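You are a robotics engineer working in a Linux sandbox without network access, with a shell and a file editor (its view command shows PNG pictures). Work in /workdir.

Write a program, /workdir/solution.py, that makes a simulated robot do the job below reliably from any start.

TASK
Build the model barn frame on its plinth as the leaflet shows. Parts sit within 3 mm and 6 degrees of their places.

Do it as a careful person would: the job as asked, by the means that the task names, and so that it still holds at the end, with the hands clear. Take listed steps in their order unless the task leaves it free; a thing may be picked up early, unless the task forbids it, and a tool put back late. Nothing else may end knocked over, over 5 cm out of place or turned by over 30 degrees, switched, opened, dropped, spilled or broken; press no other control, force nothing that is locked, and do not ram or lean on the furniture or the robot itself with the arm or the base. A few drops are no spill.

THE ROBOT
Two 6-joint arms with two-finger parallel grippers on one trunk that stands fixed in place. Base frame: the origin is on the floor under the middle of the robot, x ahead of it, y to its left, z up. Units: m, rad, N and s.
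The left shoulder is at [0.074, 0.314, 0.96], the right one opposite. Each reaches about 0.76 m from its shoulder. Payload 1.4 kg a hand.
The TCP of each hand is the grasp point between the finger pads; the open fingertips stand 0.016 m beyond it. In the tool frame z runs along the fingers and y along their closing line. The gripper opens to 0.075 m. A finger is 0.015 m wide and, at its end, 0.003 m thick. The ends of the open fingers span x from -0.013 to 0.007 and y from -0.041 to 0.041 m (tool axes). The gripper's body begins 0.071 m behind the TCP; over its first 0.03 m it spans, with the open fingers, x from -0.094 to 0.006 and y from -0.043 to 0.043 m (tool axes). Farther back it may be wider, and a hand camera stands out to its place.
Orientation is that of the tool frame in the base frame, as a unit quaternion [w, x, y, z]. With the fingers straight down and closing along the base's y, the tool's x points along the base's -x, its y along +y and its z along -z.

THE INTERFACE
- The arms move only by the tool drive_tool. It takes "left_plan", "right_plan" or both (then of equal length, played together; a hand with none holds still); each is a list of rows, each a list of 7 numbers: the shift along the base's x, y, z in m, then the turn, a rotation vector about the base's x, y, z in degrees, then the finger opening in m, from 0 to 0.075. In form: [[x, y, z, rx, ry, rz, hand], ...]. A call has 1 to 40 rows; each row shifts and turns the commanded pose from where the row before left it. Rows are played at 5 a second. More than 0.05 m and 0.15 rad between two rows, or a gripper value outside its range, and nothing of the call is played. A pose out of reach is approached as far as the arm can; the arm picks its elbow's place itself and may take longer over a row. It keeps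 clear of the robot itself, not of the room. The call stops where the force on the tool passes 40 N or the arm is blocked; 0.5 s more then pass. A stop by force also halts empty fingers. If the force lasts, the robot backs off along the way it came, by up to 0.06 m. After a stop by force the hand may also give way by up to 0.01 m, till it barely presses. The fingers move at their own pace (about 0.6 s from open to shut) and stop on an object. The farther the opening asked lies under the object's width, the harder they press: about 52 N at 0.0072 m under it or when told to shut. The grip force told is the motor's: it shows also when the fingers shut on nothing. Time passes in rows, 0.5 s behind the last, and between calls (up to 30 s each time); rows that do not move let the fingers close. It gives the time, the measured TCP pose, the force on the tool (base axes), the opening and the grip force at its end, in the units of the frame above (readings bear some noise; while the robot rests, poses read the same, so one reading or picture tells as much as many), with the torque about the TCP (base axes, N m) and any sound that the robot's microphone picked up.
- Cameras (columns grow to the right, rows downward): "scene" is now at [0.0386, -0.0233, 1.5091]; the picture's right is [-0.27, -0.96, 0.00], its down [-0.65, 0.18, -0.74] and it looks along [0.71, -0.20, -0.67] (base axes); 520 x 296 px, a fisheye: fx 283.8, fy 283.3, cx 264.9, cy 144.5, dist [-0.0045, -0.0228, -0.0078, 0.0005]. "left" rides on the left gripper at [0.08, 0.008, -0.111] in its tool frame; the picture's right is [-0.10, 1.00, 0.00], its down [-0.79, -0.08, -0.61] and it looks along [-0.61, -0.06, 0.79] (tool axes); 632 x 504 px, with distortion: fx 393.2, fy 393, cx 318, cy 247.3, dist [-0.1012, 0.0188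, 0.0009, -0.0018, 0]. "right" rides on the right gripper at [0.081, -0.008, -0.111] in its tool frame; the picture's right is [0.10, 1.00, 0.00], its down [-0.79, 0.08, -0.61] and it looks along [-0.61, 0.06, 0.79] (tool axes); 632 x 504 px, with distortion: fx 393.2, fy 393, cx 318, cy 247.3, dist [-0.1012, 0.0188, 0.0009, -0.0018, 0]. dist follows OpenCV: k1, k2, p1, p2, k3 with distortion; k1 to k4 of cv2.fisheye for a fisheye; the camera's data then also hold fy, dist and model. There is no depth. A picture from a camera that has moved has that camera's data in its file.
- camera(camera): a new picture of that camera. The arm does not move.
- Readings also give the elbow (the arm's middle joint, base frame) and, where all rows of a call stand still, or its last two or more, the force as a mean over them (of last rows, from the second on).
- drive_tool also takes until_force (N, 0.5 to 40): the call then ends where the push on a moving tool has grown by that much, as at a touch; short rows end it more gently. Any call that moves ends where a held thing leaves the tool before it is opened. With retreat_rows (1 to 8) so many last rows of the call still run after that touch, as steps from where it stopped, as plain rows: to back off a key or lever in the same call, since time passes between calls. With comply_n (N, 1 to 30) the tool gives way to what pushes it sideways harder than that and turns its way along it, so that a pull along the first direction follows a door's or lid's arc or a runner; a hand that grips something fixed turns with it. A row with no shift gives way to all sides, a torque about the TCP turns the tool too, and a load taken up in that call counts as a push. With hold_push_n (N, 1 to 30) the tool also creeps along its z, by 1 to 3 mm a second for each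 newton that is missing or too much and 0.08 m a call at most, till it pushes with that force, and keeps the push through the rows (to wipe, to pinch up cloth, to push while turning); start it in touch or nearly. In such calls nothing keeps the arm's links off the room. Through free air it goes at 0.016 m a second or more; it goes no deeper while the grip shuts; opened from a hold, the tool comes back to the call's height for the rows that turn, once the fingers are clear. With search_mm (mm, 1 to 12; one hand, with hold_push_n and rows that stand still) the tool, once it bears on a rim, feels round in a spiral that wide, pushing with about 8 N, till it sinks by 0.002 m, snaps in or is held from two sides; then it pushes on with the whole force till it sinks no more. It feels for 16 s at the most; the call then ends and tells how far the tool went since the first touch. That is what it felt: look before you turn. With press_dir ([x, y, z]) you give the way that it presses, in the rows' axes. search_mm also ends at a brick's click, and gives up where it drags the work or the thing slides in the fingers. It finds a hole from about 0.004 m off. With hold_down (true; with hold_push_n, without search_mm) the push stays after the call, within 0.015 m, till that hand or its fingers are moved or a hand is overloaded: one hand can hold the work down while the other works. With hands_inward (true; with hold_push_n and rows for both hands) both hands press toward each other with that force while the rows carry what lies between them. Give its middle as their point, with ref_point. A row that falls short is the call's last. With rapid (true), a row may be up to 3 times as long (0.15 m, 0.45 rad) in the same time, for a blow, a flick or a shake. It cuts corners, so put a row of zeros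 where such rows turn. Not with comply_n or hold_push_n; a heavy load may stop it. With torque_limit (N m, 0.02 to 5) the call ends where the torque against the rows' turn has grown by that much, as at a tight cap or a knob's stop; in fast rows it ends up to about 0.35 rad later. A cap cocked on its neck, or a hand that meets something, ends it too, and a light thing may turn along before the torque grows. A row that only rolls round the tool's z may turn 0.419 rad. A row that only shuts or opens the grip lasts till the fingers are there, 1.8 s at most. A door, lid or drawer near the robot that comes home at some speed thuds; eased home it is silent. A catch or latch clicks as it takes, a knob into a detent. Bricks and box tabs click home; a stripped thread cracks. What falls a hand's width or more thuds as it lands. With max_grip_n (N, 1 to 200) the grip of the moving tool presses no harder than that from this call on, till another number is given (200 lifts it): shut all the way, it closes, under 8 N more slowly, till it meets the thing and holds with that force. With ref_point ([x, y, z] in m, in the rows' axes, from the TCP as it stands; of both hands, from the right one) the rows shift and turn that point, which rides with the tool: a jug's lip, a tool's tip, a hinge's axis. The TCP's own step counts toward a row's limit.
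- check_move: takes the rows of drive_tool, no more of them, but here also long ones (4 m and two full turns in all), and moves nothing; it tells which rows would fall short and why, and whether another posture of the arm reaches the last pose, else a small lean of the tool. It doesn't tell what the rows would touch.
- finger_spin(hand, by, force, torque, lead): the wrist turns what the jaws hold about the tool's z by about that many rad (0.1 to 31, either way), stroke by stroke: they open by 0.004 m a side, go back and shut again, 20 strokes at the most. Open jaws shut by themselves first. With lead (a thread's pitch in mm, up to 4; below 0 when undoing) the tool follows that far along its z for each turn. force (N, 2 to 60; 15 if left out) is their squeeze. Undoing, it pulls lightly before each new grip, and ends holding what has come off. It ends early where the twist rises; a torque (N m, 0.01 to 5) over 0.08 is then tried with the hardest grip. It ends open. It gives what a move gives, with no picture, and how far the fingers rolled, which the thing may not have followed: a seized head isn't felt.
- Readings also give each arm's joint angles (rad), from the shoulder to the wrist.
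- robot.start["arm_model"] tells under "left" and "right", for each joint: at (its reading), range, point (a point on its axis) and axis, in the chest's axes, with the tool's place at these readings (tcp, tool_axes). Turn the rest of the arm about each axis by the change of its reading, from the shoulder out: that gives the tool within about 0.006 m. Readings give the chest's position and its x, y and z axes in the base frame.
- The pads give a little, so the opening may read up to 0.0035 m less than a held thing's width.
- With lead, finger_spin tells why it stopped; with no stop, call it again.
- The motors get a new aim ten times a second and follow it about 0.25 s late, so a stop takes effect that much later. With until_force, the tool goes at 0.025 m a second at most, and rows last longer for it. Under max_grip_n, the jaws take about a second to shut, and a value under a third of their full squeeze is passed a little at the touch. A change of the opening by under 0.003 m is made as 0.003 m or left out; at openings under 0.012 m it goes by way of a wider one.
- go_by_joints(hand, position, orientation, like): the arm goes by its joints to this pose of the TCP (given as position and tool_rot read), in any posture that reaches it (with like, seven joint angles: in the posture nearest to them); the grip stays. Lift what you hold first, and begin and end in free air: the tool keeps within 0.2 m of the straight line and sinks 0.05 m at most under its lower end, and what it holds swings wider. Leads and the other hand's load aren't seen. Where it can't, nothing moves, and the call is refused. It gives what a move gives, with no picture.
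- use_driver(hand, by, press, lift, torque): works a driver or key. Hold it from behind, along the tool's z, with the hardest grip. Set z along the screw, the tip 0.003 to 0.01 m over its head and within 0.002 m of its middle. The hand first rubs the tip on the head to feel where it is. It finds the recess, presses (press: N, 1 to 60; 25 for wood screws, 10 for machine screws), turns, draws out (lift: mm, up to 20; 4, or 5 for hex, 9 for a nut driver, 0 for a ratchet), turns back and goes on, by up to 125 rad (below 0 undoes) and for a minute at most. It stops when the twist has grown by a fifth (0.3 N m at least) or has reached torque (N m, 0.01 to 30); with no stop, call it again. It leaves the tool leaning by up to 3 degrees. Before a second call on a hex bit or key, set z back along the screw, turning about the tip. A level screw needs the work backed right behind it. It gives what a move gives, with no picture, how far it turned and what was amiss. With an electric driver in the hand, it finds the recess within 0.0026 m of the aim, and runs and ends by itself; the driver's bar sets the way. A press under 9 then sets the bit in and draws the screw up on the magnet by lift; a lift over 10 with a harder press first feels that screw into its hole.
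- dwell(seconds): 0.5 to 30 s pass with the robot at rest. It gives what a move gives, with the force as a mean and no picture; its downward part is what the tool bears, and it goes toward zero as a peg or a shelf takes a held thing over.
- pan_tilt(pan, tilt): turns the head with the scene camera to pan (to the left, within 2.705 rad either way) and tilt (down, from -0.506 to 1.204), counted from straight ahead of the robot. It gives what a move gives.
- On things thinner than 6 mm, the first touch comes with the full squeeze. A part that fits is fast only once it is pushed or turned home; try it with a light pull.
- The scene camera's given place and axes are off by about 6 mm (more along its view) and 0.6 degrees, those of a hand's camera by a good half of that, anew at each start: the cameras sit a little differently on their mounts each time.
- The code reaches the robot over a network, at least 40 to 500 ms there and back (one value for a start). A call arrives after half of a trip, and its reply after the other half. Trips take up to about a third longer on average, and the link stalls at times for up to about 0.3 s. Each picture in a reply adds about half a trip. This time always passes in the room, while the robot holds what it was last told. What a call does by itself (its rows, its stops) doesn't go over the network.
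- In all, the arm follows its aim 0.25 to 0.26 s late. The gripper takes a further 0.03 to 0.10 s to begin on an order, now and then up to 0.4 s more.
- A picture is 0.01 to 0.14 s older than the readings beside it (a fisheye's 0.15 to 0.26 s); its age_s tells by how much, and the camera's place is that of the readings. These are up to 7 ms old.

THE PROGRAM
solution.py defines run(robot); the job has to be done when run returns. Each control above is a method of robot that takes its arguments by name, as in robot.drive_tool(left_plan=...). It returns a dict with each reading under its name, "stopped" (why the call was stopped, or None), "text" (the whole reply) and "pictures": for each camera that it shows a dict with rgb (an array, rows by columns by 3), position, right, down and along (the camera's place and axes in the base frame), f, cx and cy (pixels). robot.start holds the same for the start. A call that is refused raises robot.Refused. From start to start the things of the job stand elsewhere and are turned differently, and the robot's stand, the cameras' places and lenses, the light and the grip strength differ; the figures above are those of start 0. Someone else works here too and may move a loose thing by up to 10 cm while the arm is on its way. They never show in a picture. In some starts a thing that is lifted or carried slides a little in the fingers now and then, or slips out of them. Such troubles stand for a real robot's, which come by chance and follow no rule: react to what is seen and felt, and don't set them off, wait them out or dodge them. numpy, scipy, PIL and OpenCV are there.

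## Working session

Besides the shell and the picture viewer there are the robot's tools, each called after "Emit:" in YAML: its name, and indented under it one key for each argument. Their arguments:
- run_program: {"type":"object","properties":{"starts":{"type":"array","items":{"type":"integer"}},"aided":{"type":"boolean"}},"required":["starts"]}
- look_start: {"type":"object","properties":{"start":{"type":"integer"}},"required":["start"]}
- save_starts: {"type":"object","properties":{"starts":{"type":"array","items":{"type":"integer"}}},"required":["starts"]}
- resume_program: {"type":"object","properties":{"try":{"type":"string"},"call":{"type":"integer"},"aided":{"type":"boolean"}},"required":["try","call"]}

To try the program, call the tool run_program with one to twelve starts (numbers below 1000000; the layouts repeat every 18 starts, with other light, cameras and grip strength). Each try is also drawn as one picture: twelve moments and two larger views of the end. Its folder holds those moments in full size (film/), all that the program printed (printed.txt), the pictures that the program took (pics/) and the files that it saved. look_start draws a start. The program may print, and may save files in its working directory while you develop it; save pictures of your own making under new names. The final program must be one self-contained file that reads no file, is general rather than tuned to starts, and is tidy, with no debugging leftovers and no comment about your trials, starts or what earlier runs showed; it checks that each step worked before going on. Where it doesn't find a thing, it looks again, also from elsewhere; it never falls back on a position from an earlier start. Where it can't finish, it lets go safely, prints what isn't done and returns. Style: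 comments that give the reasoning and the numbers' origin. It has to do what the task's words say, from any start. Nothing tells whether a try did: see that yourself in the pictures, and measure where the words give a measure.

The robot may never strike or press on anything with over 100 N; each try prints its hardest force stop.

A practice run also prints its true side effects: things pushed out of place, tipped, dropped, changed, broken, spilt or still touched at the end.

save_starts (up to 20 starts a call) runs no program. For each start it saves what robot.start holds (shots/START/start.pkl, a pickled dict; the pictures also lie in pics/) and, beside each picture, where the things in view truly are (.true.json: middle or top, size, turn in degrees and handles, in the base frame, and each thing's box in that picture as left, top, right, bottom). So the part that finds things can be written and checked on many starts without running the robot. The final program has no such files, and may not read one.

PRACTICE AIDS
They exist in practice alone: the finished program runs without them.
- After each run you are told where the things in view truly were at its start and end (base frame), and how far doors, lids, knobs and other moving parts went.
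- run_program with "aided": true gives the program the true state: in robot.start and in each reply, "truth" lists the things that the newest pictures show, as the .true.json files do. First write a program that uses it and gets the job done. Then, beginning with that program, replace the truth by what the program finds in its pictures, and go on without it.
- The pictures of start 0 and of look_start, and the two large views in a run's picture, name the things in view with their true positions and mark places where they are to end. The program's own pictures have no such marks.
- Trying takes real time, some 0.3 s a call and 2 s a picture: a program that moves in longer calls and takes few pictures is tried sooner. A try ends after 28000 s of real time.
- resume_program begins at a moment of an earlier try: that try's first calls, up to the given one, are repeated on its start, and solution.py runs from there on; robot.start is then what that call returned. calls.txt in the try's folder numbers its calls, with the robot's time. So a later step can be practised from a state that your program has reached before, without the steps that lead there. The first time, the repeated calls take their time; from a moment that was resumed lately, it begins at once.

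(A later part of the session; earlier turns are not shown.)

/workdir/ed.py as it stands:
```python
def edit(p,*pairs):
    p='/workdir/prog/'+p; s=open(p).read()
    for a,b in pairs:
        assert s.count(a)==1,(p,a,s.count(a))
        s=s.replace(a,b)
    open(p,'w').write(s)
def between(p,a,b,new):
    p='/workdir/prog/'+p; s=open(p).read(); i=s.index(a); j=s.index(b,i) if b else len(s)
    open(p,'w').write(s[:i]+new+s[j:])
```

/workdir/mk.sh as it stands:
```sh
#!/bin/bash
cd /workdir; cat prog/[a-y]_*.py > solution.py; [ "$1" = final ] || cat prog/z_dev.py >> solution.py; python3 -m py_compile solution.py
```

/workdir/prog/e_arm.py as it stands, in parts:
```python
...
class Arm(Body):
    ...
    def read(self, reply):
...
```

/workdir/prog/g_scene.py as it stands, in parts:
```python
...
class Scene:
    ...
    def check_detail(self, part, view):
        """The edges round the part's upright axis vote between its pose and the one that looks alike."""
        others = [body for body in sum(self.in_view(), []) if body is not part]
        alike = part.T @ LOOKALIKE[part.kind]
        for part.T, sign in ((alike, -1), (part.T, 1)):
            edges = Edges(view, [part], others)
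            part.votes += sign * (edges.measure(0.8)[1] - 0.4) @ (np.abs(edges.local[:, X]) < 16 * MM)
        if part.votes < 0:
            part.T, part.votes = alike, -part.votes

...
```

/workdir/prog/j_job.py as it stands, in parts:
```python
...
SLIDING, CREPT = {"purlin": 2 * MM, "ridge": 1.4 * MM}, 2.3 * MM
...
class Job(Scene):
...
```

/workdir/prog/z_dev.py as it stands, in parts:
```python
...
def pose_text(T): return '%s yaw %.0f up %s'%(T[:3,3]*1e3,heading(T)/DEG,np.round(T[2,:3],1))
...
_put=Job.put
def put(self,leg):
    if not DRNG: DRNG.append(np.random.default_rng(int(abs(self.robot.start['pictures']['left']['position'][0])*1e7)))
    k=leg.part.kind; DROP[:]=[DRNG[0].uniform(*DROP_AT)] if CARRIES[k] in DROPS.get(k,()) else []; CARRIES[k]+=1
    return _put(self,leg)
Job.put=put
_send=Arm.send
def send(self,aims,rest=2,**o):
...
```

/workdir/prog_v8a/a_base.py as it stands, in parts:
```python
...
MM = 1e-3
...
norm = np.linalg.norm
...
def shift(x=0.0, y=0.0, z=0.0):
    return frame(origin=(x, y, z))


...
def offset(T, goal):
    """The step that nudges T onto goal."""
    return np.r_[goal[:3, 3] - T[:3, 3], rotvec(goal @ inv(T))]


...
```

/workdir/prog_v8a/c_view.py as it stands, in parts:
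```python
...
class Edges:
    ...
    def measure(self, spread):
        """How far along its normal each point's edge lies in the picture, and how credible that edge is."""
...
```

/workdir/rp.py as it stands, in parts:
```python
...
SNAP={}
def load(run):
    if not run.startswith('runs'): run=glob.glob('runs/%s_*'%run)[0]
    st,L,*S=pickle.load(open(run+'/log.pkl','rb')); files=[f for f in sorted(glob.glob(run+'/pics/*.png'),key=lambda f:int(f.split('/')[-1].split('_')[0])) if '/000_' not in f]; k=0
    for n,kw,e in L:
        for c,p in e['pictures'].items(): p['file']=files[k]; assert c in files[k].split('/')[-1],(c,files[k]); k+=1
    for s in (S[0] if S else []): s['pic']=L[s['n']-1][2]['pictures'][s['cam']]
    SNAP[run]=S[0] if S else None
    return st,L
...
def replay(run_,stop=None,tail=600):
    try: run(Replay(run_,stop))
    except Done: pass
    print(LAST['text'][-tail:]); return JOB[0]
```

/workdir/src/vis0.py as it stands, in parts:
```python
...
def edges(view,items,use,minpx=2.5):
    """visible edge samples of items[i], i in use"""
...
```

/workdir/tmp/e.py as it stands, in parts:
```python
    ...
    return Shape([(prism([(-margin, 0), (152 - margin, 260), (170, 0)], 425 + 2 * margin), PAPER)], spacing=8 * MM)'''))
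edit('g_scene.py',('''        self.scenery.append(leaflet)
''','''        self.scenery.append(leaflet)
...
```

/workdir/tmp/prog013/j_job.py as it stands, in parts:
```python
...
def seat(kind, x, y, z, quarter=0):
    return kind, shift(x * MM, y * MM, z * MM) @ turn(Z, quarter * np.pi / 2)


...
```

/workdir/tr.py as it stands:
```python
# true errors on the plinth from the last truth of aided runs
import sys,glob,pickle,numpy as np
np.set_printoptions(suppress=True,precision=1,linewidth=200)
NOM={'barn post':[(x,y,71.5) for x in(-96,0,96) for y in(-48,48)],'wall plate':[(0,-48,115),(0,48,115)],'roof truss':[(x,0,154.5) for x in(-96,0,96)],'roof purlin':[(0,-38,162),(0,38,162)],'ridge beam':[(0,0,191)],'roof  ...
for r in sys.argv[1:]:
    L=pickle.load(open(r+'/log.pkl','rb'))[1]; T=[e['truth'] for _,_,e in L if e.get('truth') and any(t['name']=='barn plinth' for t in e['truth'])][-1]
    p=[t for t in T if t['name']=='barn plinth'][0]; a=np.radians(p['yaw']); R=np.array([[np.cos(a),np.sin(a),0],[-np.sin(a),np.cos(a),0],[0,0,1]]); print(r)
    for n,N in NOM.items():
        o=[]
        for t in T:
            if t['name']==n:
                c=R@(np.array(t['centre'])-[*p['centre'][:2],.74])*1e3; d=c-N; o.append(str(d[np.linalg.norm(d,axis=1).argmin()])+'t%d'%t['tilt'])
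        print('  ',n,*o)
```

View /workdir/tmp/a.png

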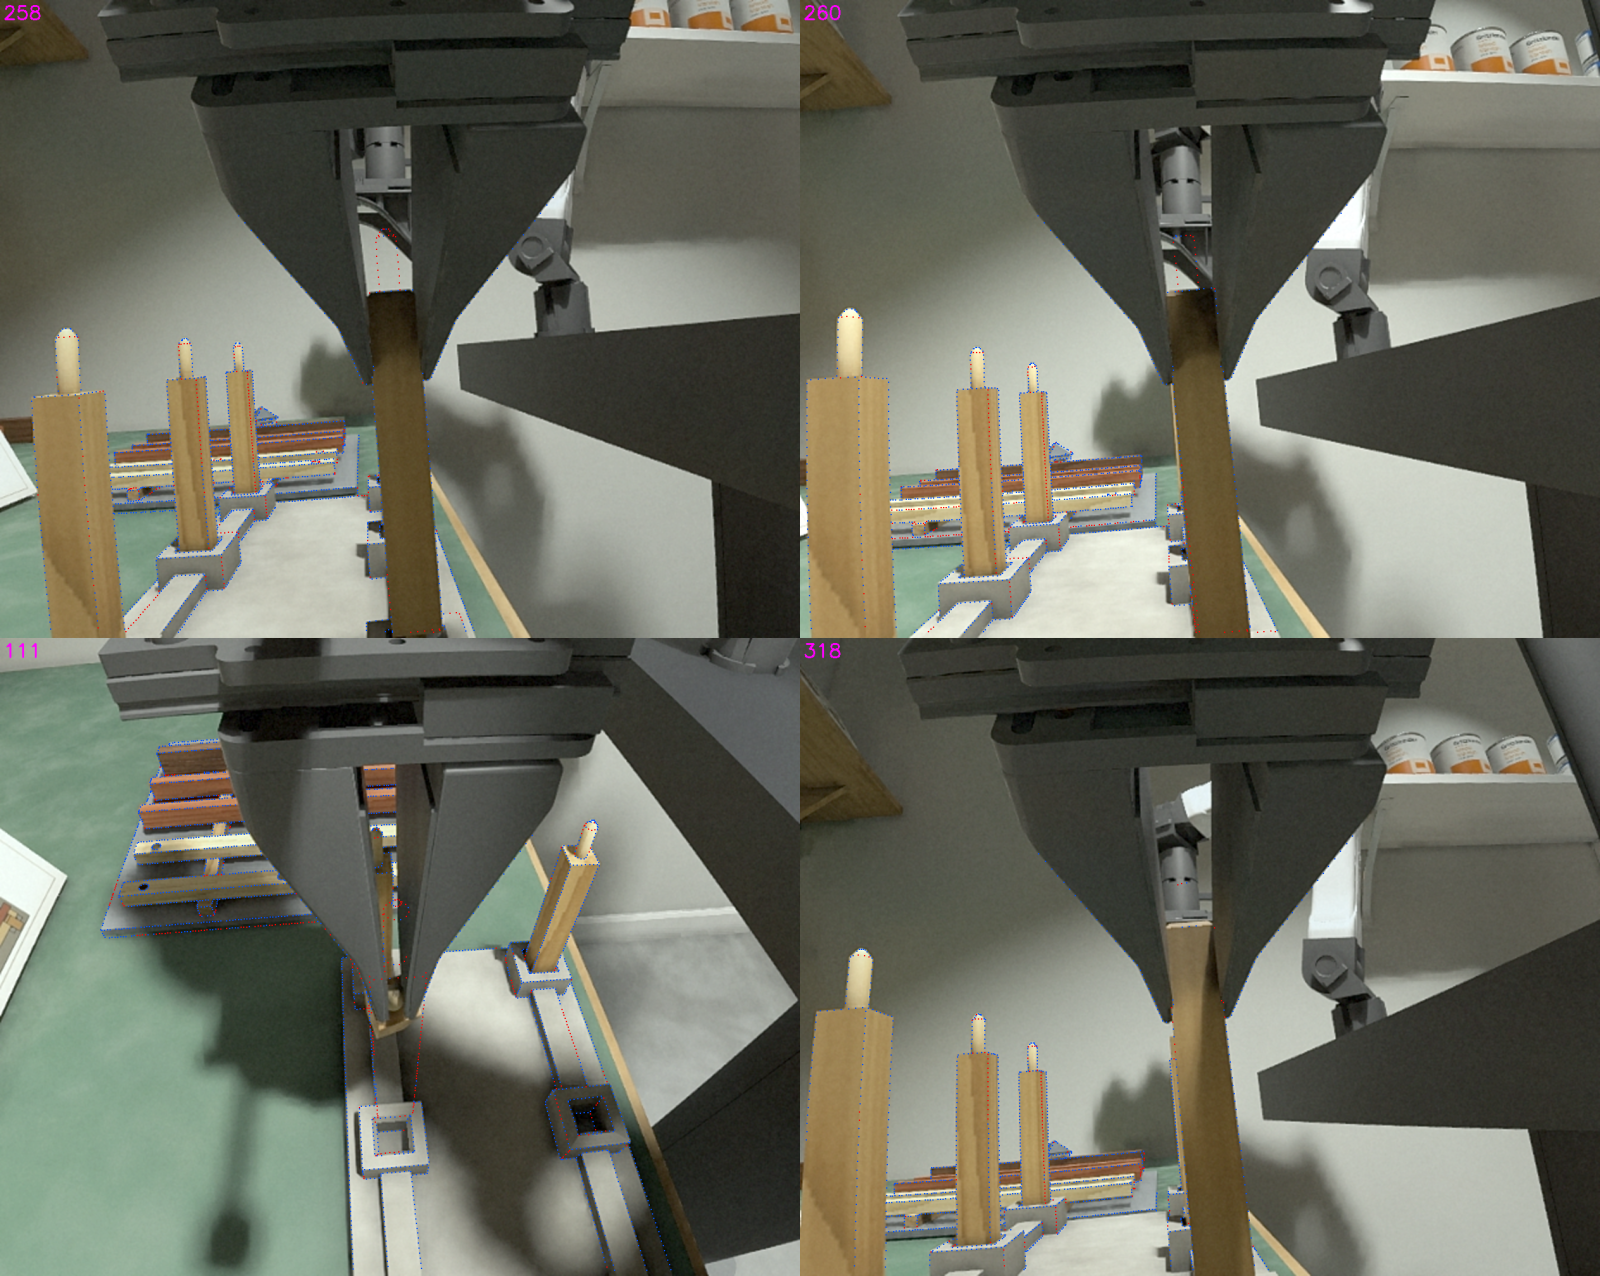

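```bash
cd /workdir; python ov.py runs/026_start405 -c 2 135 215 233 244
```

```text
(no output)
```

View /workdir/tmp/a.png

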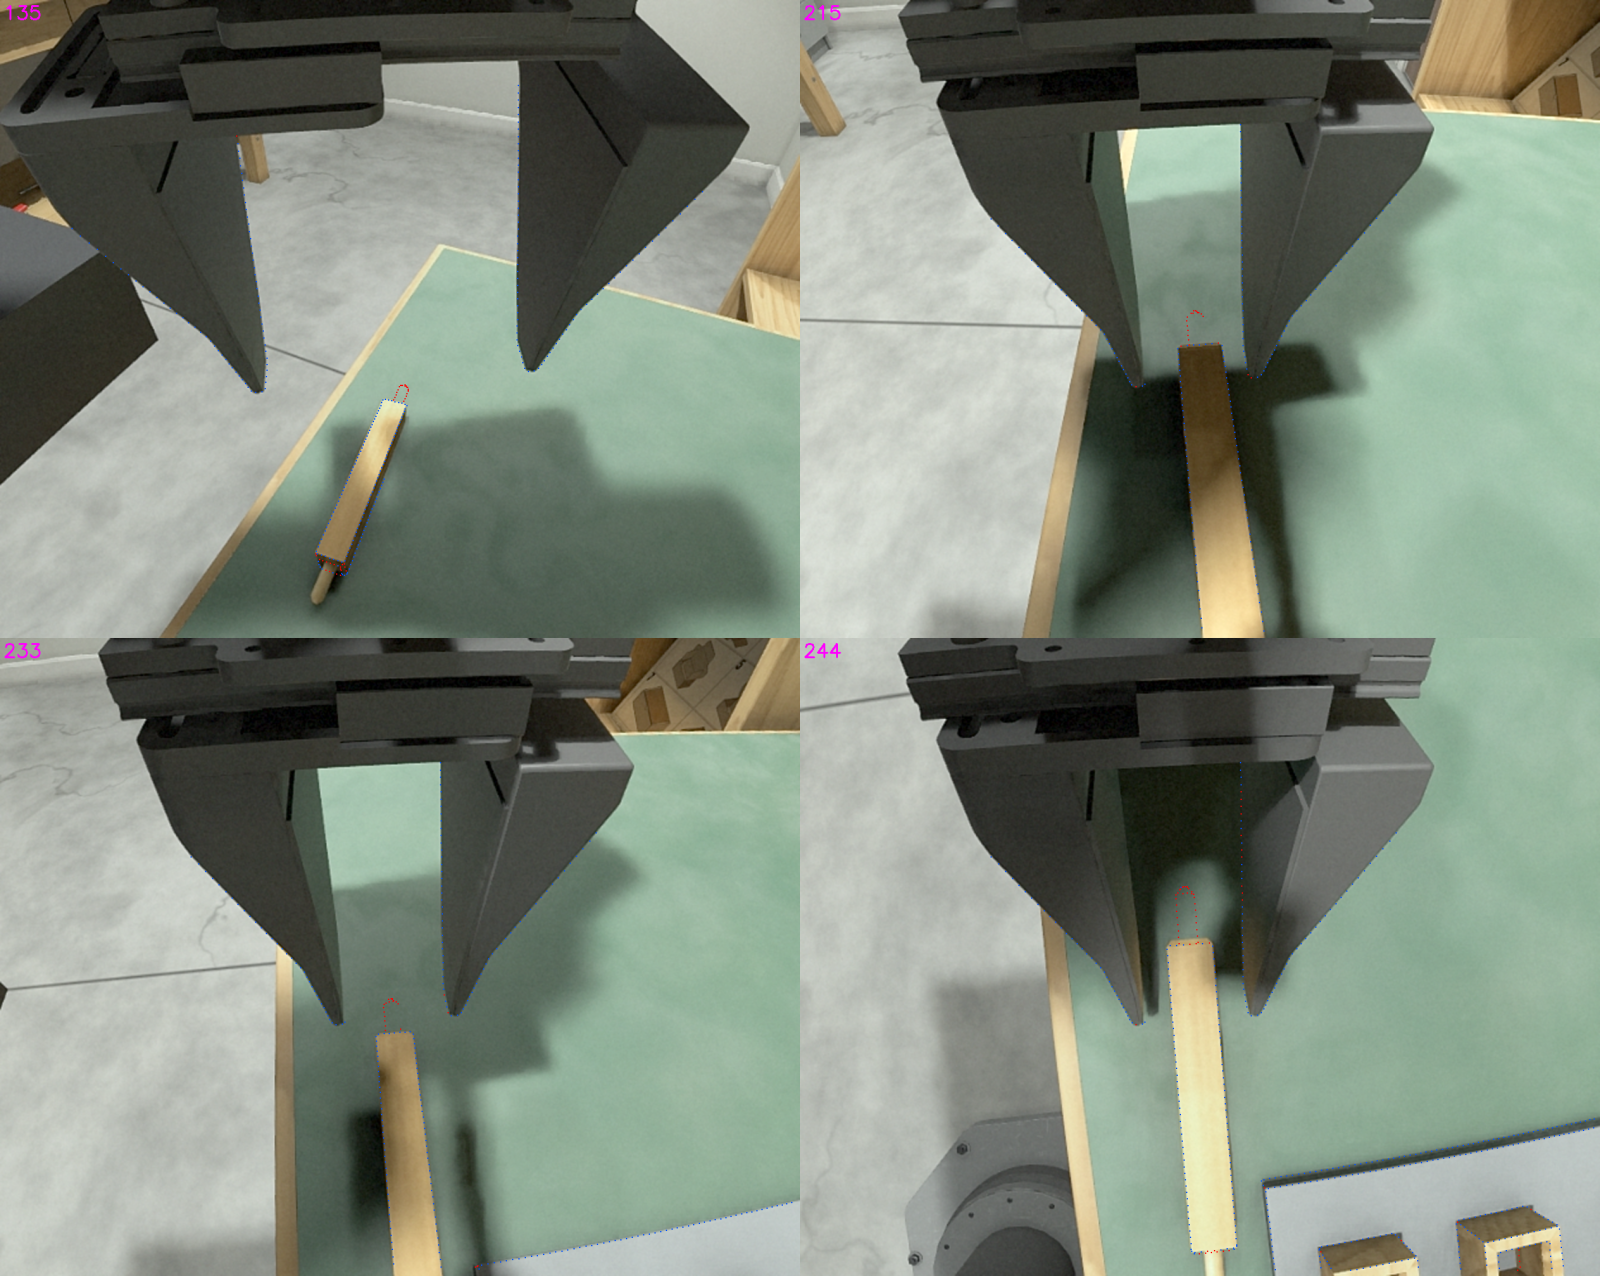

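```bash
cd /workdir; python - <<'EOF'
exec(open('ed.py').read())
edit('g_scene.py',('''        """The edges round the part's upright axis vote between its pose and the one that looks alike."""''',
'''        """The edges round the part's middle, or those of a post's peg, vote between its pose and the one that looks alike."""'''),
('''            part.votes += sign * (edges.measure(0.8)[1] - 0.4) @ (np.abs(edges.local[:, X]) < 16 * MM)
''','''            telling = edges.local[:, Z] > 97 * MM if part.kind == "post" else np.abs(edges.local[:, X]) < 16 * MM
            part.votes += sign * (edges.measure(0.8)[1] - 0.4) @ telling
'''))
exec(open('rp.py').read())
job=replay('runs/026_start405',137,500)
EOF
```

```text
!DROP 106 post 0.51 [374.6 115.  858.9]
!at 111 the post is not where it was
!at 124 the post is not where it was
!verified 135 post [284.8 479.4 748.1] yaw -173 up [-0. -1.  0.] (3.4s)
calls 137 pics 49 legs 6 cpu 36
-0.5  0.8] low post:162/0.17
133 l  inspe d[-0.5  0.   0.2] low 
guess post [298.2 377.7 752.3] yaw -173 up [ 0.1  1.  -0.1] (0.8s)
adopt post True [295.3 383.8 751.1] yaw -174 up [-0.  1. -0.] (0.4s)
135 l  inspe d[-0.3 -1.  -0.4] vpo11 low 
!verified 135 post [284.8 479.4 748.1] yaw -173 up [-0. -1.  0.] (3.4s)
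LEG post left cost 10.5 pitch 10 open 16/16 to [384.6  23.3 753.1] yaw -1 up [-0. -0.  1.]  (3.5s)
137 l  reach d[-0.6  0.9  0.5] err[ 0.1  1.1 88.5][ 0.6 -0.2  0.2] post:112/0.61 low 
```

```bash
cd /workdir; python - <<'EOF'
exec(open('ed.py').read())
edit('z_dev.py',('''    return _put(self,leg)
Job.put=put
''','''    if k in MIS and CARRIES[k]==1 and leg.base is not self.table: leg=leg._replace(place=leg.place@shift(x=MIS[k]*DRNG[0].choice([-1,1]))); print('!MISLAY',k)
    return _put(self,leg)
Job.put=put
# rework test: lay beams off lengthwise and hide that until the lantern is on
MIS=dict(purlin=0.004,ridge=0.0035)
_occ=Job.occupant
def occupant(self,seat,covered):
    global CREPT
    if MIS and seat.kind in SLIDING and not any(self.layings[p] for p in self.parts if p.kind=='lantern'):
        old=CREPT; CREPT=0.01; r=_occ(self,seat,True); CREPT=old; return r
    return _occ(self,seat,covered)
Job.occupant=occupant
'''))
EOF
sed -i 's/^DROPS=.*/DROPS=dict(post=[1]); DROP_AT=(0.2,0.6)/' prog/z_dev.py; ./mk.sh
```

```text
(no output)
```

Emit:
run_program:
  starts: [407,408,409,410]
  aided: true

```text
start 407: the program ran to its end; ended at 1420 s after 584 calls; force stops 0; side effects: none; picture: runs/027_start407/film.png
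truly, at the start (base frame, m): barn plinth middle [0.487, 0.061, 0.755], turned -83.0 degrees; barn post middle [0.328, 0.365, 0.805], turned -90.0 degrees; barn post middle [0.328, 0.31, 0.805], turned -90.0 degrees; barn post middle [0.328, 0.255, 0.805], turned -90.0 degrees; barn post middle [0.376, 0.365, 0.805], turned -90.0 degrees; barn post middle [0.376, 0.31, 0.805], turned -90.0 degrees; barn post middle [0.376, 0.255, 0.805], turned -90.0 degrees; wall plate middle [0.44, -0.114, 0.762], turned 0.0 degrees; wall plate middle [0.44, -0.158, 0.762], turned 0.0 degrees; roof truss middle [0.44, 0.31, 0.782], turned -90.0 degrees; roof truss middle [0.495, 0.31, 0.782], turned -90.0 degrees; roof truss middle [0.55, 0.31, 0.782], turned -90.0 degrees; roof purlin middle [0.44, -0.2, 0.765], turned 0.0 degrees; roof purlin middle [0.44, -0.24, 0.765], turned 0.0 degrees; ridge beam middle [0.489, -0.312, 0.759], turned 22.0 degrees; roof lantern middle [0.306, -0.389, 0.754], turned 76.0 degrees
truly, at the end (base frame, m): barn plinth middle [0.337, 0.044, 0.755], turned -91.0 degrees; barn post middle [0.287, -0.051, 0.811], turned 179.0 degrees; barn post middle [0.383, -0.052, 0.811], turned 179.0 degrees; barn post middle [0.385, 0.044, 0.811], turned 179.0 degrees; barn post middle [0.29, 0.141, 0.811], turned 89.0 degrees; barn post middle [0.387, 0.14, 0.811], turned -91.0 degrees; barn post middle [0.289, 0.045, 0.811], turned -1.0 degrees; wall plate middle [0.288, 0.045, 0.855], turned 89.0 degrees; wall plate middle [0.385, 0.043, 0.855], turned 89.0 degrees; roof truss middle [0.335, -0.052, 0.894], turned 179.0 degrees; roof truss middle [0.337, 0.044, 0.894], turned 179.0 degrees; roof truss middle [0.339, 0.141, 0.894], turned 179.0 degrees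; roof purlin middle [0.299, 0.045, 0.902], turned 89.0 degrees; roof purlin middle [0.375, 0.044, 0.902], turned 89.0 degrees; ridge beam middle [0.337, 0.045, 0.931], turned 89.0 degrees; roof lantern middle [0.337, 0.044, 0.957], turned -91.0 degrees
!DROP 80 post 0.31 [337.6 182.5 851.9]
!at 82 the post has left the fingers
!verified 90 post [337.8 181.2 739.8] yaw 28 up [ 0. -0.  1.] (2.7s)
!MISLAY purlin
!MISLAY ridge
The frame is built.
calls 584 pics 217 legs 22 cpu 114

start 408: the program ran to its end; ended at 1553 s after 633 calls; force stops 0; side effects: none; picture: runs/027_start408/film.png
truly, at the start (base frame, m): barn plinth middle [0.515, 0.014, 0.755], turned -94.0 degrees; barn post middle [0.385, 0.317, 0.805], turned -87.0 degrees; barn post middle [0.388, 0.262, 0.805], turned -87.0 degrees; barn post middle [0.39, 0.207, 0.805], turned -87.0 degrees; barn post middle [0.433, 0.32, 0.805], turned -87.0 degrees; barn post middle [0.436, 0.265, 0.805], turned -87.0 degrees; barn post middle [0.438, 0.21, 0.805], turned -87.0 degrees; wall plate middle [0.484, -0.167, 0.762], turned -3.0 degrees; wall plate middle [0.481, -0.21, 0.762], turned -3.0 degrees; roof truss middle [0.5, 0.268, 0.782], turned -87.0 degrees; roof truss middle [0.554, 0.271, 0.782], turned -87.0 degrees; roof truss middle [0.609, 0.274, 0.782], turned -87.0 degrees; roof purlin middle [0.478, -0.252, 0.765], turned -3.0 degrees; roof purlin middle [0.476, -0.292, 0.765], turned -3.0 degrees; ridge beam middle [0.473, -0.333, 0.768], turned -3.0 degrees; roof lantern middle [0.471, -0.437, 0.754], turned 32.0 degrees
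truly, at the end (base frame, m): barn plinth middle [0.385, 0.014, 0.755], turned -87.0 degrees; barn post middle [0.439, -0.079, 0.811], turned -177.0 degrees; barn post middle [0.332, 0.107, 0.811], turned 93.0 degrees; barn post middle [0.343, -0.085, 0.811], turned -87.0 degrees; barn post middle [0.433, 0.017, 0.811], turned -87.0 degrees; barn post middle [0.337, 0.012, 0.811], turned 3.0 degrees; wall plate middle [0.338, 0.011, 0.855], turned 93.0 degrees; wall plate middle [0.433, 0.016, 0.855], turned 93.0 degrees; roof truss middle [0.391, -0.082, 0.894], turned -177.0 degrees; roof truss middle [0.386, 0.014, 0.894], turned -177.0 degrees; roof truss middle [0.38, 0.11, 0.894], turned -177.0 degrees; roof purlin middle [0.348, 0.013, 0.902], turned -87.0 degrees; roof purlin middle [0.423, 0.017, 0.902], turned 93.0 degrees; ridge beam middle [0.385, 0.015, 0.931], turned 93.0 degrees; roof lantern middle [0.385, 0.015, 0.957], turned 94.0 degrees; post and truss board middle [0.5, 0.268, 0.752], turned -87.0 degrees
!DROP 79 post 0.42 [413.5 155.8 940.9]
!SOUND 80 ['heard: thud']
!at 81 the post has left the fingers
!verified 89 post [419.2 147.5 756. ] yaw -176 up [-0.  1. -0.] (3.3s)
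!verified 122 purlin [ 479.1 -265.   733.7] yaw -4 up [0.  0.1 1. ] (0.9s)
!verified 302 purlin [ 476.3 -261.   732.9] yaw -5 up [0.1 0.3 1. ] (0.8s)
!MISLAY purlin
!at 443 the purlin is not where it was
!verified 448 purlin [ 478.6 -266.5  739.6] yaw -9 up [0.  0.3 1. ] (1.9s)
!at 468 no hand can bring the purlin to its place
!verified 474 purlin [ 474.6 -266.5  762.8] yaw 172 up [-0.  1.  0.] (2.9s)
MEET right [448.1 157.  901.7] yaw -12 up [-0.  -0.7  0.7] taker grip x -37 pitch 10 cost 14.7 (0.4s
The frame is built.
calls 633 pics 232 legs 22 cpu 137

start 409: the program ran to its end; ended at 1419 s after 641 calls; force stops 0; side effects: none; picture: runs/027_start409/film.png
truly, at the start (base frame, m): barn plinth middle [0.471, 0.072, 0.755], turned -90.0 degrees; barn post middle [0.343, 0.36, 0.805], turned -91.0 degrees; barn post middle [0.342, 0.305, 0.805], turned -91.0 degrees; barn post middle [0.341, 0.25, 0.805], turned -91.0 degrees; barn post middle [0.391, 0.359, 0.805], turned -91.0 degrees; barn post middle [0.39, 0.304, 0.805], turned -91.0 degrees; barn post middle [0.389, 0.249, 0.805], turned -91.0 degrees; wall plate middle [0.44, -0.114, 0.762], turned 0.0 degrees; wall plate middle [0.44, -0.158, 0.762], turned 0.0 degrees; roof truss middle [0.454, 0.303, 0.782], turned -91.0 degrees; roof truss middle [0.509, 0.302, 0.782], turned -91.0 degrees; roof truss middle [0.564, 0.301, 0.782], turned -91.0 degrees; roof purlin middle [0.44, -0.2, 0.765], turned 0.0 degrees; roof purlin middle [0.44, -0.24, 0.765], turned 0.0 degrees; ridge beam middle [0.44, -0.281, 0.768], turned 0.0 degrees; roof lantern middle [0.262, -0.359, 0.754], turned 113.0 degrees
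truly, at the end (base frame, m): barn plinth middle [0.331, 0.056, 0.755], turned -90.0 degrees; barn post middle [0.283, -0.04, 0.811], turned 180.0 degrees; barn post middle [0.379, -0.04, 0.811], turned 180.0 degrees; barn post middle [0.379, 0.056, 0.811], turned 180.0 degrees; barn post middle [0.283, 0.152, 0.811], turned 90.0 degrees; barn post middle [0.38, 0.152, 0.811], turned 90.0 degrees; barn post middle [0.283, 0.056, 0.811], turned 0.0 degrees; wall plate middle [0.283, 0.056, 0.855], turned 90.0 degrees; wall plate middle [0.38, 0.055, 0.855], turned 90.0 degrees; roof truss middle [0.331, -0.04, 0.894], turned 180.0 degrees; roof truss middle [0.331, 0.056, 0.894], turned 180.0 degrees; roof truss middle [0.332, 0.152, 0.894], turned 180.0 degrees; roof purlin middle [0.293, 0.056, 0.902], turned 90.0 degrees; roof purlin middle [0.37, 0.055, 0.902], turned 90.0 degrees; ridge beam middle [0.331, 0.057, 0.931], turned 90.0 degrees; roof lantern middle [0.331, 0.057, 0.957], turned -90.0 degrees
!DROP 75 post 0.26 [343.2 188.3 851.8]
!at 77 the post has left the fingers
!verified 85 post [343.5 189.  740.1] yaw -65 up [0. 0. 1.] (2.7s)
!MISLAY purlin
!MISLAY ridge
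The frame is built.
calls 641 pics 239 legs 23 cpu 124

start 410: the program ran to its end; ended at 1313 s after 589 calls; force stops 0; side effects: none; picture: runs/027_start410/film.png
truly, at the start (base frame, m): barn plinth middle [0.471, 0.12, 0.755], turned -84.0 degrees; barn post middle [0.328, 0.415, 0.805], turned -90.0 degrees; barn post middle [0.328, 0.36, 0.805], turned -90.0 degrees; barn post middle [0.328, 0.305, 0.805], turned -90.0 degrees; barn post middle [0.376, 0.415, 0.805], turned -90.0 degrees; barn post middle [0.376, 0.36, 0.805], turned -90.0 degrees; barn post middle [0.376, 0.305, 0.805], turned -90.0 degrees; wall plate middle [0.44, -0.064, 0.762], turned 0.0 degrees; wall plate middle [0.44, -0.108, 0.762], turned 0.0 degrees; roof truss middle [0.44, 0.36, 0.782], turned -90.0 degrees; roof truss middle [0.495, 0.36, 0.782], turned -90.0 degrees; roof truss middle [0.55, 0.36, 0.782], turned -90.0 degrees; roof purlin middle [0.44, -0.15, 0.765], turned 0.0 degrees; roof purlin middle [0.44, -0.19, 0.765], turned 0.0 degrees; ridge beam middle [0.44, -0.231, 0.768], turned 0.0 degrees; roof lantern middle [0.491, -0.283, 0.772], turned -153.0 degrees
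truly, at the end (base frame, m): barn plinth middle [0.336, 0.092, 0.755], turned -91.0 degrees; barn post middle [0.384, 0.091, 0.811], turned 179.0 degrees; barn post middle [0.29, 0.19, 0.811], turned -2.0 degrees; barn post middle [0.382, -0.005, 0.811], turned -91.0 degrees; barn post middle [0.288, 0.094, 0.811], turned 89.0 degrees; barn post middle [0.386, 0.187, 0.811], turned 89.0 degrees; barn post middle [0.285, -0.002, 0.811], turned 179.0 degrees; wall plate middle [0.288, 0.093, 0.855], turned 89.0 degrees; wall plate middle [0.384, 0.091, 0.855], turned 88.0 degrees; roof truss middle [0.333, -0.004, 0.894], turned 179.0 degrees; roof truss middle [0.336, 0.092, 0.894], turned 178.0 degrees; roof truss middle [0.338, 0.189, 0.894], turned 179.0 degrees; roof purlin middle [0.298, 0.093, 0.902], turned 89.0 degrees; roof purlin middle [0.374, 0.092, 0.902], turned 89.0 degrees; ridge beam middle [0.336, 0.093, 0.931], turned 88.0 degrees; roof lantern middle [0.336, 0.093, 0.957], turned -92.0 degrees
!DROP 79 post 0.45 [355.4 280.7 933.9]
!SOUND 80 ['heard: thud']
!at 81 the post has left the fingers
!verified 89 post [352.9 289.8 755. ] yaw 179 up [-0.  1.  0.] (2.7s)
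!MISLAY purlin
!MISLAY ridge
The frame is built.
calls 589 pics 219 legs 23 cpu 124
```

```bash
cd /workdir; python tr.py runs/027_* | grep -v 'post\|plate\|truss'; grep -v '^ *[0-9]' runs/027_start407/log.txt | tail -12 | cut -c1-150; python - <<'EOF'
exec(open('rp.py').read())
st,L=load('runs/027_start408'); last=None
for k,(n,kw,e) in enumerate(L[:480]):
    t=e.get('truth')
    if t:
        s=[(p['centre'],p['yaw'],p['tilt'],p['size']) for p in t if 'purlin' in p['name'] and p['centre'][2]<.77]
        if len(s) and s!=last and n=='camera': print(k+1,s)
        if len(s) and n=='camera': last=s
EOF
awk '($1+0>=105 && $1+0<=125) || ($1+0>=295 && $1+0<=305)|| ($1+0>=436 && $1+0<=476) || /^!|^guess|^adopt/' runs/027_start408/log.txt | cut -c1-170 | tail -52
```

```text
runs/027_start407
   roof purlin [-0.3 -0.   0. ]t0 [-0.7 -0.   0. ]t0
   ridge beam [-1. -0.  0.]t0
   roof lantern [ 0.   0.  -0.5]t0
runs/027_start408
   roof purlin [-0.9  1.   0. ]t0 [-1.   0.1  0. ]t0
   ridge beam [-1.   0.1  0. ]t0
   roof lantern [-1.   0.1 -0.5]t0
runs/027_start409
   roof purlin [-0. -0.  0.]t0 [1. 1. 0.]t0
   ridge beam [-1.  0.  0.]t0
   roof lantern [-1.   0.  -0.5]t0
runs/027_start410
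   roof purlin [-0.3 -0.   0. ]t0 [-0.7 -0.   0. ]t0
   ridge beam [-1. -0.  0.]t0
   roof lantern [-1.  -0.  -0.5]t0
LEG purlin right cost 11.4 pitch 20 open 16/16 to [375.2  49.2 893.6] yaw 89 up [-0.  0.  1.]  (0.0s)
!MISLAY purlin
LEG purlin right cost 10.9 pitch 10 open 16/16 to [299.3  50.2 893.6] yaw 89 up [-0.  0.  1.]  (0.0s)
LEG ridge right cost 11.4 pitch 20 open 16/16 to [337.4  49.7 919.6] yaw 89 up [-0.  0.  1.]  (0.0s)
!MISLAY ridge
LEG lantern right cost 13.8 pitch 60 open 16/16 to [337.3  45.2 932.4] yaw 89 up [ 0. -0.  1.]  (0.1s)
LEG lantern left cost 11.0 pitch 10 open 16/16 to [340.8 455.8 739.6] yaw -35 up [ 0. -0.  1.] STOP (0.4s)
LEG ridge left cost 10.8 pitch 10 open 16/16 to [356.9 557.7 739.6] yaw 115 up [-0.  0.  1.] STOP (0.7s)
LEG purlin left cost 11.1 pitch 10 open 16/16 to [375.3  49.1 893.6] yaw -91 up [ 0. -0.  1.]  (0.0s)
LEG ridge left cost 10.8 pitch 10 open 16/16 to [337.4  49.6 919.6] yaw -91 up [ 0. -0.  1.]  (0.7s)
LEG lantern left cost 11.0 pitch 10 open 16/16 to [337.3  50.  932.4] yaw -91 up [-0.  0.  1.]  (0.4s)
The frame is built.
4 [([0.478, -0.252, 0.765], -3.0, 0, [0.232, 0.01, 0.016]), ([0.476, -0.292, 0.765], -3.0, 0, [0.232, 0.01, 0.016])]
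414 [([0.478, -0.252, 0.765], -3.0, 0, [0.232, 0.01, 0.016])]
442 [([0.478, -0.252, 0.762], -8.0, 90, [0.232, 0.01, 0.016])]
guess rack [508.2 276.3 740. ] yaw 2 up [-0. -0.  1.] (0.4s)
guess purlin [ 482.8 -253.2  757. ] yaw -3 up [ 0. -0.  1.] (0.5s)
guess purlin [ 481.3 -292.1  757. ] yaw 177 up [-0.  0.  1.] (0.5s)
guess ridge [ 476.  -333.5  757. ] yaw -4 up [ 0. -0.  1.] (0.5s)
guess plate [ 490.  -211.6  757. ] yaw -3 up [ 0. -0.  1.] (0.5s)
guess plate [ 486.4 -166.4  757. ] yaw 177 up [-0.  0.  1.] (0.4s)
guess lantern [ 458.2 -418.   752.2] yaw 29 up [0.  1.  0.1] (0.8s)
adopt lantern True [ 455.4 -418.4  754.5] yaw 32 up [0.  1.  0.1] (0.5s)
!DROP 79 post 0.42 [413.5 155.8 940.9]
!SOUND 80 ['heard: thud']
!at 81 Setback: the post has left the fingers
guess post [411.4 147.7 773.3] yaw 171 up [ 0.6  0.8 -0.2] (0.9s)
adopt post True [417.8 147.4 758.7] yaw -176 up [-0.  1. -0.] (0.4s)
!verified 89 post [419.2 147.5 756. ] yaw -176 up [-0.  1. -0.] (3.3s)
107 l  put   d[-0.  -0.2 -0.1] err[ 0.1 -1.7 20.3][-0.3  0.1  0.1] slip[-0.  -0.   0.1][ 0.   0.  -0.1] post:157/0.83 vpu24 low purl:83/0.26
110 l  put   d[-0.1 -0.4  0. ] err[-2.1  4.3 17.7][0.6 0.8 0.1] slip[-0. -0.  0.][ 0.  0. -0.] post:157/0.81 vpu24 low purl:83/0.28
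113 l  put   d[ 0.1 -0.   0.1] err[-0.5 -2.  22.3][ 0.1 -0.2 -0.3] slip[-0. -0.  0.][ 0.  0. -0.] post:155/0.82 vpu24 low purl:82/0.27
115 lP put   d[-0.1 -0.1  0.2] err[-0.5 -0.2 -0.1][-0.4  0.4 -0.2] roof[0. 0. 0.] slip[ 0.3 -0.3 -0.1][ 0.2  0.2 -0.2] post:134/0.83 vpu24 low purl:80/0.34
118 l  put   d[-0.1 -1.  -0.1] SET[-0.3  0.2 -0.1][-0.  -0.  -0.3] post:119/0.80 vpu24 low purl:86/0.16
122 r  inspe d[ 0.  -0.4  0.1] vpu28 low 
!verified 122 purlin [ 479.1 -265.   733.7] yaw -4 up [0.  0.1 1. ] (0.9s)
125 l  reach d[ 0.6 -0.7  0.1] err[-0.2  1.2 88.3][-0.3  0.1 -0. ] post:115/0.60 low 
295 r  put   d[ 0.  -0.   0.2] err[ 0.2 -0.3 25.1][-0.1 -0.1 -0.1] slip[ 0. -0. -0.][ 0. -0.  0.] plate:136/0.79 low 
297 rP put   d[-0.3  0.3 -0.6] err[ 0.2 -0.9  0.5][ 0.1  0.1 -0.1] roof[ 0.5 -0.3 -0.1] slip[ 0.1 -0.   0.3][-0.1 -0.3  0. ] plate:115/0.78 low 
300 r  put   d[-1.2  0.6 -0.6] SET[-0.3 -0.2  0.1][ 0.  -0.2  0.1] plate:153/0.84 low 
302 r  inspe d[-0.   1.2  0. ] vpu30 low 
!verified 302 purlin [ 476.3 -261.   732.9] yaw -5 up [0.1 0.3 1. ] (0.8s)
305 l  reach d[0.7 0.2 1. ] err[-2.1 -1.6 49.3][-0.   0.5 -0.3] truss:428/0.62 low 
!MISLAY purlin
437 r  reach d[ 0.  -0.9  0.3] err[  2.  -21.4  61.4][ 1.7  0.  -0.1] purlin:135/0.68 low 
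440 r  reach d[-0.2  0.4 -0.1] err[ 0.2 -4.5 22. ][-0.   0.5  0.2] purlin:148/0.72 low 
442 r  reach d[-0.5 -0.2 -0.6] err[-0.2  7.   0.2][2.3 0.5 0.3] purlin:153/0.15 low purl:153/0.15
443 r  reach d[-0. -0. -0.] err[-0.4  7.   0.2][2.3 0.4 0.3] purlin:153/0.18 low purl:153/0.18
!at 443 Setback: the purlin is not where it was
446 r  inspe d[-0.5 -0.2 -0.3] purlin@4.8(0) low purl:194/0.16
448 r  inspe d[ 1.4 -0.2  0.7] purlin@4.8(0) low 
!verified 448 purlin [ 478.6 -266.5  739.6] yaw -9 up [0.  0.3 1. ] (1.9s)
450 r  reach d[-0.1  1.2 -0. ] err[-1.4  2.2 59.3][0.5 0.2 0.1] ridge:161/0.82 low 
453 r  reach d[-0.1  0.5 -0. ] err[-1.  -0.2 19.7][0.2 0.2 0.1] ridge:170/0.84 low 
455 r  reach d[ 0.2  0.2 -0. ] err[-0.3 -0.4  1.6][0.1 0.2 0.1] ridge:172/0.86 low 
458 r  pick  d[-0.1 -0.3 -0.6] slip[-0.1  0.1 -0.7][-0.2  0.2  0.3] ridge:125/0.79 low 
460 r  put   d[0.1 0.2 0.6] err[-7.4 -2.3 43.5][-0.   0.4 -0.8] slip[-0. -0.  0.][ 0.1 -0.   0. ] ridge:125/0.85 low 
463 r  put   d[-0.3 -0.1  0. ] err[ 3.1  1.4 16.4][-0.1 -0.4  0.1] slip[ 0.   0.  -0.1][-0. -0. -0.] ridge:126/0.82 low 
465 rP put   d[ 0.2 -0.2  0.3] err[-0.4  1.2  0.2][0.1 0.  0.2] roof[ 0.1 -0.2  0. ] slip[ 0.   0.  -0.2][ 0.   0.1 -0. ] ridge:126/0.72 low 
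468 r  put   d[-0.  -0.4  0.4] SET[-0.3  1.6  1.2][ 0.2 -0.1  0.2] ridge:164/0.78 low 
!at 468 Setback: no hand can bring the purlin to its place
472 r  inspe d[-0.1 -0.5  0.6] purlin@4.8(0) low 
guess purlin [ 475.  -249.9  764.2] yaw -7 up [0. 1. 0.] (0.8s)
adopt purlin True [ 471.1 -266.7  767.4] yaw 172 up [ 0.  1. -0.] (0.4s)
474 r  inspe d[ 1.3 -0.8  0.8] purlin@4.8(0) vpu23 low 
!verified 474 purlin [ 474.6 -266.5  762.8] yaw 172 up [-0.  1.  0.] (2.9s)
476 r  reach d[-0.2 -0.4  0.2] err[ 0.6 -2.5 55.5][ 0.3  0.  -0.2] purlin:164/0.76 low 
```

```bash
cd /workdir; cat > z15.py <<'EOF'
# track estimated poses of a kind: z15.py run kind [thr]
exec(open('rp.py').read())
st,L=load(sys.argv[1]); S=SNAP[[k for k in SNAP][0]]; last={}
for s in S:
    for i,(k,T,p,f) in enumerate([t for t in s['things'] if t[0]==sys.argv[2]]):
        if p in('hand','roof','plinth'): continue
        if i not in last or norm(offset(last[i],T)*[1,1,1,.05,.05,.05])>0.003:
            print(s['n'],s['cam'],i,pose_text(T),f,'eye',s['eye'][:3,3]*1e3); 
        last[i]=T
EOF
python z15.py runs/027_start408 purlin | head -30; python z15.py runs/026_start406 purlin | head -14;  python z15.py runs/026_start405 purlin | head -14
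```

```text
6 left 0 [ 478.  -265.2  756.2] yaw -3 up [ 0. -0.  1.] (0, np.float64(0.0)) eye [ 523.8  215.  1007.2]
6 left 1 [ 476.6 -305.6  756.2] yaw 177 up [-0.  0.  1.] (0, np.float64(0.0)) eye [ 523.8  215.  1007.2]
9 right 0 [ 474.3 -268.   744.1] yaw -3 up [-0.  -0.1  1. ] (183, np.float64(0.6769772254937562)) eye [ 338.7 -288.7  973. ]
9 right 1 [ 477.4 -296.   756.8] yaw 177 up [0. 0. 1.] (185, np.float64(0.8481870880944249)) eye [ 338.7 -288.7  973. ]
15 right 0 [ 481.3 -264.3  733.2] yaw -3 up [ 0. -0.  1.] (164, np.float64(0.596941279143805)) eye [ 326.3 -369.7  991.3]
122 right 0 [ 479.1 -265.   733.7] yaw -4 up [0.  0.1 1. ] (117, np.float64(0.5983101999092444)) eye [ 345.7 -312.   968.3]
141 left 0 [ 482.3 -265.1  734.3] yaw -4 up [-0.   0.1  1. ] (41, np.float64(0.5663553406428107)) eye [337.6  11.3 994.1]
196 left 0 [ 486.1 -258.9  732.3] yaw -2 up [0.  0.2 1. ] (71, np.float64(0.7362187476706463)) eye [263.4   5.3 974.6]
204 left 0 [ 487.4 -259.1  731.8] yaw -2 up [0.  0.2 1. ] (54, np.float64(0.5210007261576999)) eye [ 263.    10.9 1002. ]
241 right 0 [ 488.6 -257.3  733.4] yaw -4 up [0.  0.2 1. ] (55, np.float64(0.3128958011738149)) eye [ 383.7 -217.1  885.2]
244 right 0 [ 489.1 -258.   732.3] yaw -3 up [0.  0.3 1. ] (102, np.float64(0.5121030118443112)) eye [ 382.2 -214.1  843.8]
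255 right 0 [ 478.7 -256.8  733.2] yaw -3 up [0.1 0.3 1. ] (109, np.float64(0.22935212836659769)) eye [ 382.1 -221.9  865.4]
302 right 0 [ 476.3 -261.   732.9] yaw -5 up [0.1 0.3 1. ] (92, np.float64(0.6084604891443346)) eye [ 342.1 -311.3  970. ]
319 left 0 [ 483.7 -262.4  735.1] yaw -4 up [-0.   0.3  1. ] (60, np.float64(0.29259134991730756)) eye [ 391.3   37.3 1039.7]
322 left 0 [ 476.1 -262.6  734.5] yaw -5 up [-0.   0.2  1. ] (75, np.float64(0.5784746676511309)) eye [ 387.8   35.9 1012.4]
351 left 0 [ 477.5 -257.9  732.6] yaw -4 up [-0.   0.2  1. ] (69, np.float64(0.7785529849730164)) eye [ 383.9  116.8 1060.6]
354 left 0 [ 477.7 -256.3  734.2] yaw -2 up [0.  0.2 1. ] (51, np.float64(0.8442444286696046)) eye [ 383.6  116.3 1028.7]
406 right 0 [ 477.3 -267.1  747.1] yaw -3 up [-0.   0.2  1. ] (114, np.float64(0.6960492048468196)) eye [ 374.5 -296.2  849.9]
411 right 0 [ 478.5 -268.8  749.9] yaw -3 up [-0.   0.3  1. ] (109, np.float64(0.7081175601409758)) eye [ 377.4 -299.   834.7]
414 right 0 [ 465.  -266.1  748.9] yaw -3 up [-0.   0.3  1. ] (131, np.float64(0.752586987971613)) eye [ 376.  -298.6  868.7]
448 right 0 [ 478.6 -266.5  739.6] yaw -9 up [0.  0.3 1. ] (226, np.float64(0.6985657929718119)) eye [ 490.  -406.6  985.5]
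450 right 0 [ 480.4 -265.5  737.4] yaw -7 up [-0.   0.3  1. ] (131, np.float64(0.504146975621749)) eye [ 402.6 -339.5  935.3]
474 right 0 [ 474.6 -266.5  762.8] yaw 172 up [-0.  1.  0.] (381, np.float64(0.6823200325482124)) eye [ 498.  -398.6  997.4]
6 left 0 [ 544.7 -254.2  756.7] yaw 1 up [-0.  0.  1.] (0, np.float64(0.0)) eye [325.7 271.9 988.6]
6 left 1 [ 551.5 -293.7  756.7] yaw 1 up [-0.  0.  1.] (0, np.float64(0.0)) eye [325.7 271.9 988.6]
9 right 0 [ 540.4 -249.8  757.1] yaw -0 up [-0.  0.  1.] (189, np.float64(0.8513078533363372)) eye [ 367.8 -276.3  947.5]
9 right 1 [ 544.1 -289.8  757.1] yaw -0 up [-0. -0.  1.] (182, np.float64(0.7740257944937764)) eye [ 367.8 -276.3  947.5]
117 left 1 [ 539.  -287.5  759.1] yaw 4 up [0. 0. 1.] (81, np.float64(0.6632196628632367)) eye [306.6 246.  817.2]
119 left 0 [ 529.9 -251.7  757.7] yaw 3 up [ 0. -0.  1.] (78, np.float64(0.8974421068853784)) eye [300.9 237.8 789.5]
122 left 0 [ 529.4 -253.7  757.8] yaw -0 up [ 0. -0.  1.] (85, np.float64(0.5243273246457698)) eye [307.5 246.9 822.2]
124 left 0 [ 530.3 -245.9  758.3] yaw 5 up [ 0. -0.  1.] (81, np.float64(0.32279758228654176)) eye [ 391.4  160.3 1013.8]
144 right 0 [ 527.6 -262.9  751. ] yaw 0 up [-0.  -0.1  1. ] (176, np.float64(0.5810474584566818)) eye [ 396.4 -294.9  995.3]
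144 right 1 [ 537.8 -289.5  759.2] yaw -0 up [0. 0. 1.] (138, np.float64(0.8965140315118217)) eye [ 396.4 -294.9  995.3]
158 left 0 [ 540.  -250.9  755.3] yaw -0 up [ 0. -0.  1.] (271, np.float64(0.8145523251429215)) eye [262.  -94.1 947. ]
158 left 1 [ 539.3 -290.4  755.8] yaw -0 up [ 0. -0.  1.] (289, np.float64(0.8072668936000715)) eye [262.  -94.1 947. ]
6 left 0 [ 444.3 -286.7  756.3] yaw 1 up [0. 0. 1.] (0, np.float64(0.0)) eye [ 340.2  261.4 1001.2]
6 left 1 [ 444.3 -247.2  756.3] yaw -179 up [-0. -0.  1.] (0, np.float64(0.0)) eye [ 340.2  261.4 1001.2]
9 right 0 [ 441.6 -289.   757.4] yaw 0 up [-0. -0.  1.] (189, np.float64(0.8232863992505455)) eye [ 300.9 -281.7  976.4]
9 right 1 [ 441.7 -249.   756.6] yaw -180 up [ 0. -0.  1.] (194, np.float64(0.8267795860747731)) eye [ 300.9 -281.7  976.4]
296 left 0 [ 437.6 -294.1  763.2] yaw -10 up [-0.  0.  1.] (63, np.float64(0.7985500007560531)) eye [307.1 259.2 818.4]
300 left 0 [ 441.5 -288.3  756.4] yaw 0 up [ 0. -0.  1.] (58, np.float64(0.7807888563115646)) eye [300.9 261.2 840.3]
310 left 0 [ 437.4 -294.1  762.7] yaw -10 up [-0.  0.  1.] (62, np.float64(0.761481360728659)) eye [306.  257.9 817. ]
314 left 0 [ 441.5 -288.4  756.3] yaw 0 up [ 0. -0.  1.] (62, np.float64(0.8165177561966035)) eye [300.  262.9 836.8]
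318 left 0 [ 437.  -294.6  764.7] yaw -10 up [-0.  0.  1.] (69, np.float64(0.6156852787420041)) eye [303.5 257.3 815.4]
322 left 0 [ 441.5 -288.4  756.3] yaw 0 up [ 0. -0.  1.] (0, np.float64(0.0)) eye [301.8 460.8 933.2]
606 left 0 [ 437.1 -294.   764.7] yaw -10 up [-0.  0.  1.] (58, np.float64(0.7780890171016367)) eye [302.6 259.2 817.4]
619 left 1 [ 439.8 -247.4  758.2] yaw -178 up [0. 0. 1.] (72, np.float64(0.8260616382168227)) eye [303.6 249.3 779.6]
623 left 1 [ 441.8 -248.1  756.3] yaw -180 up [-0.  0.  1.] (65, np.float64(0.5973952194063652)) eye [300.3 255.5 801.1]
805 right 0 [ 441.5 -248.4  756.3] yaw -180 up [-0.  0.  1.] (215, np.float64(0.6920339348317709)) eye [ 293.4 -301.2 1000.4]
```

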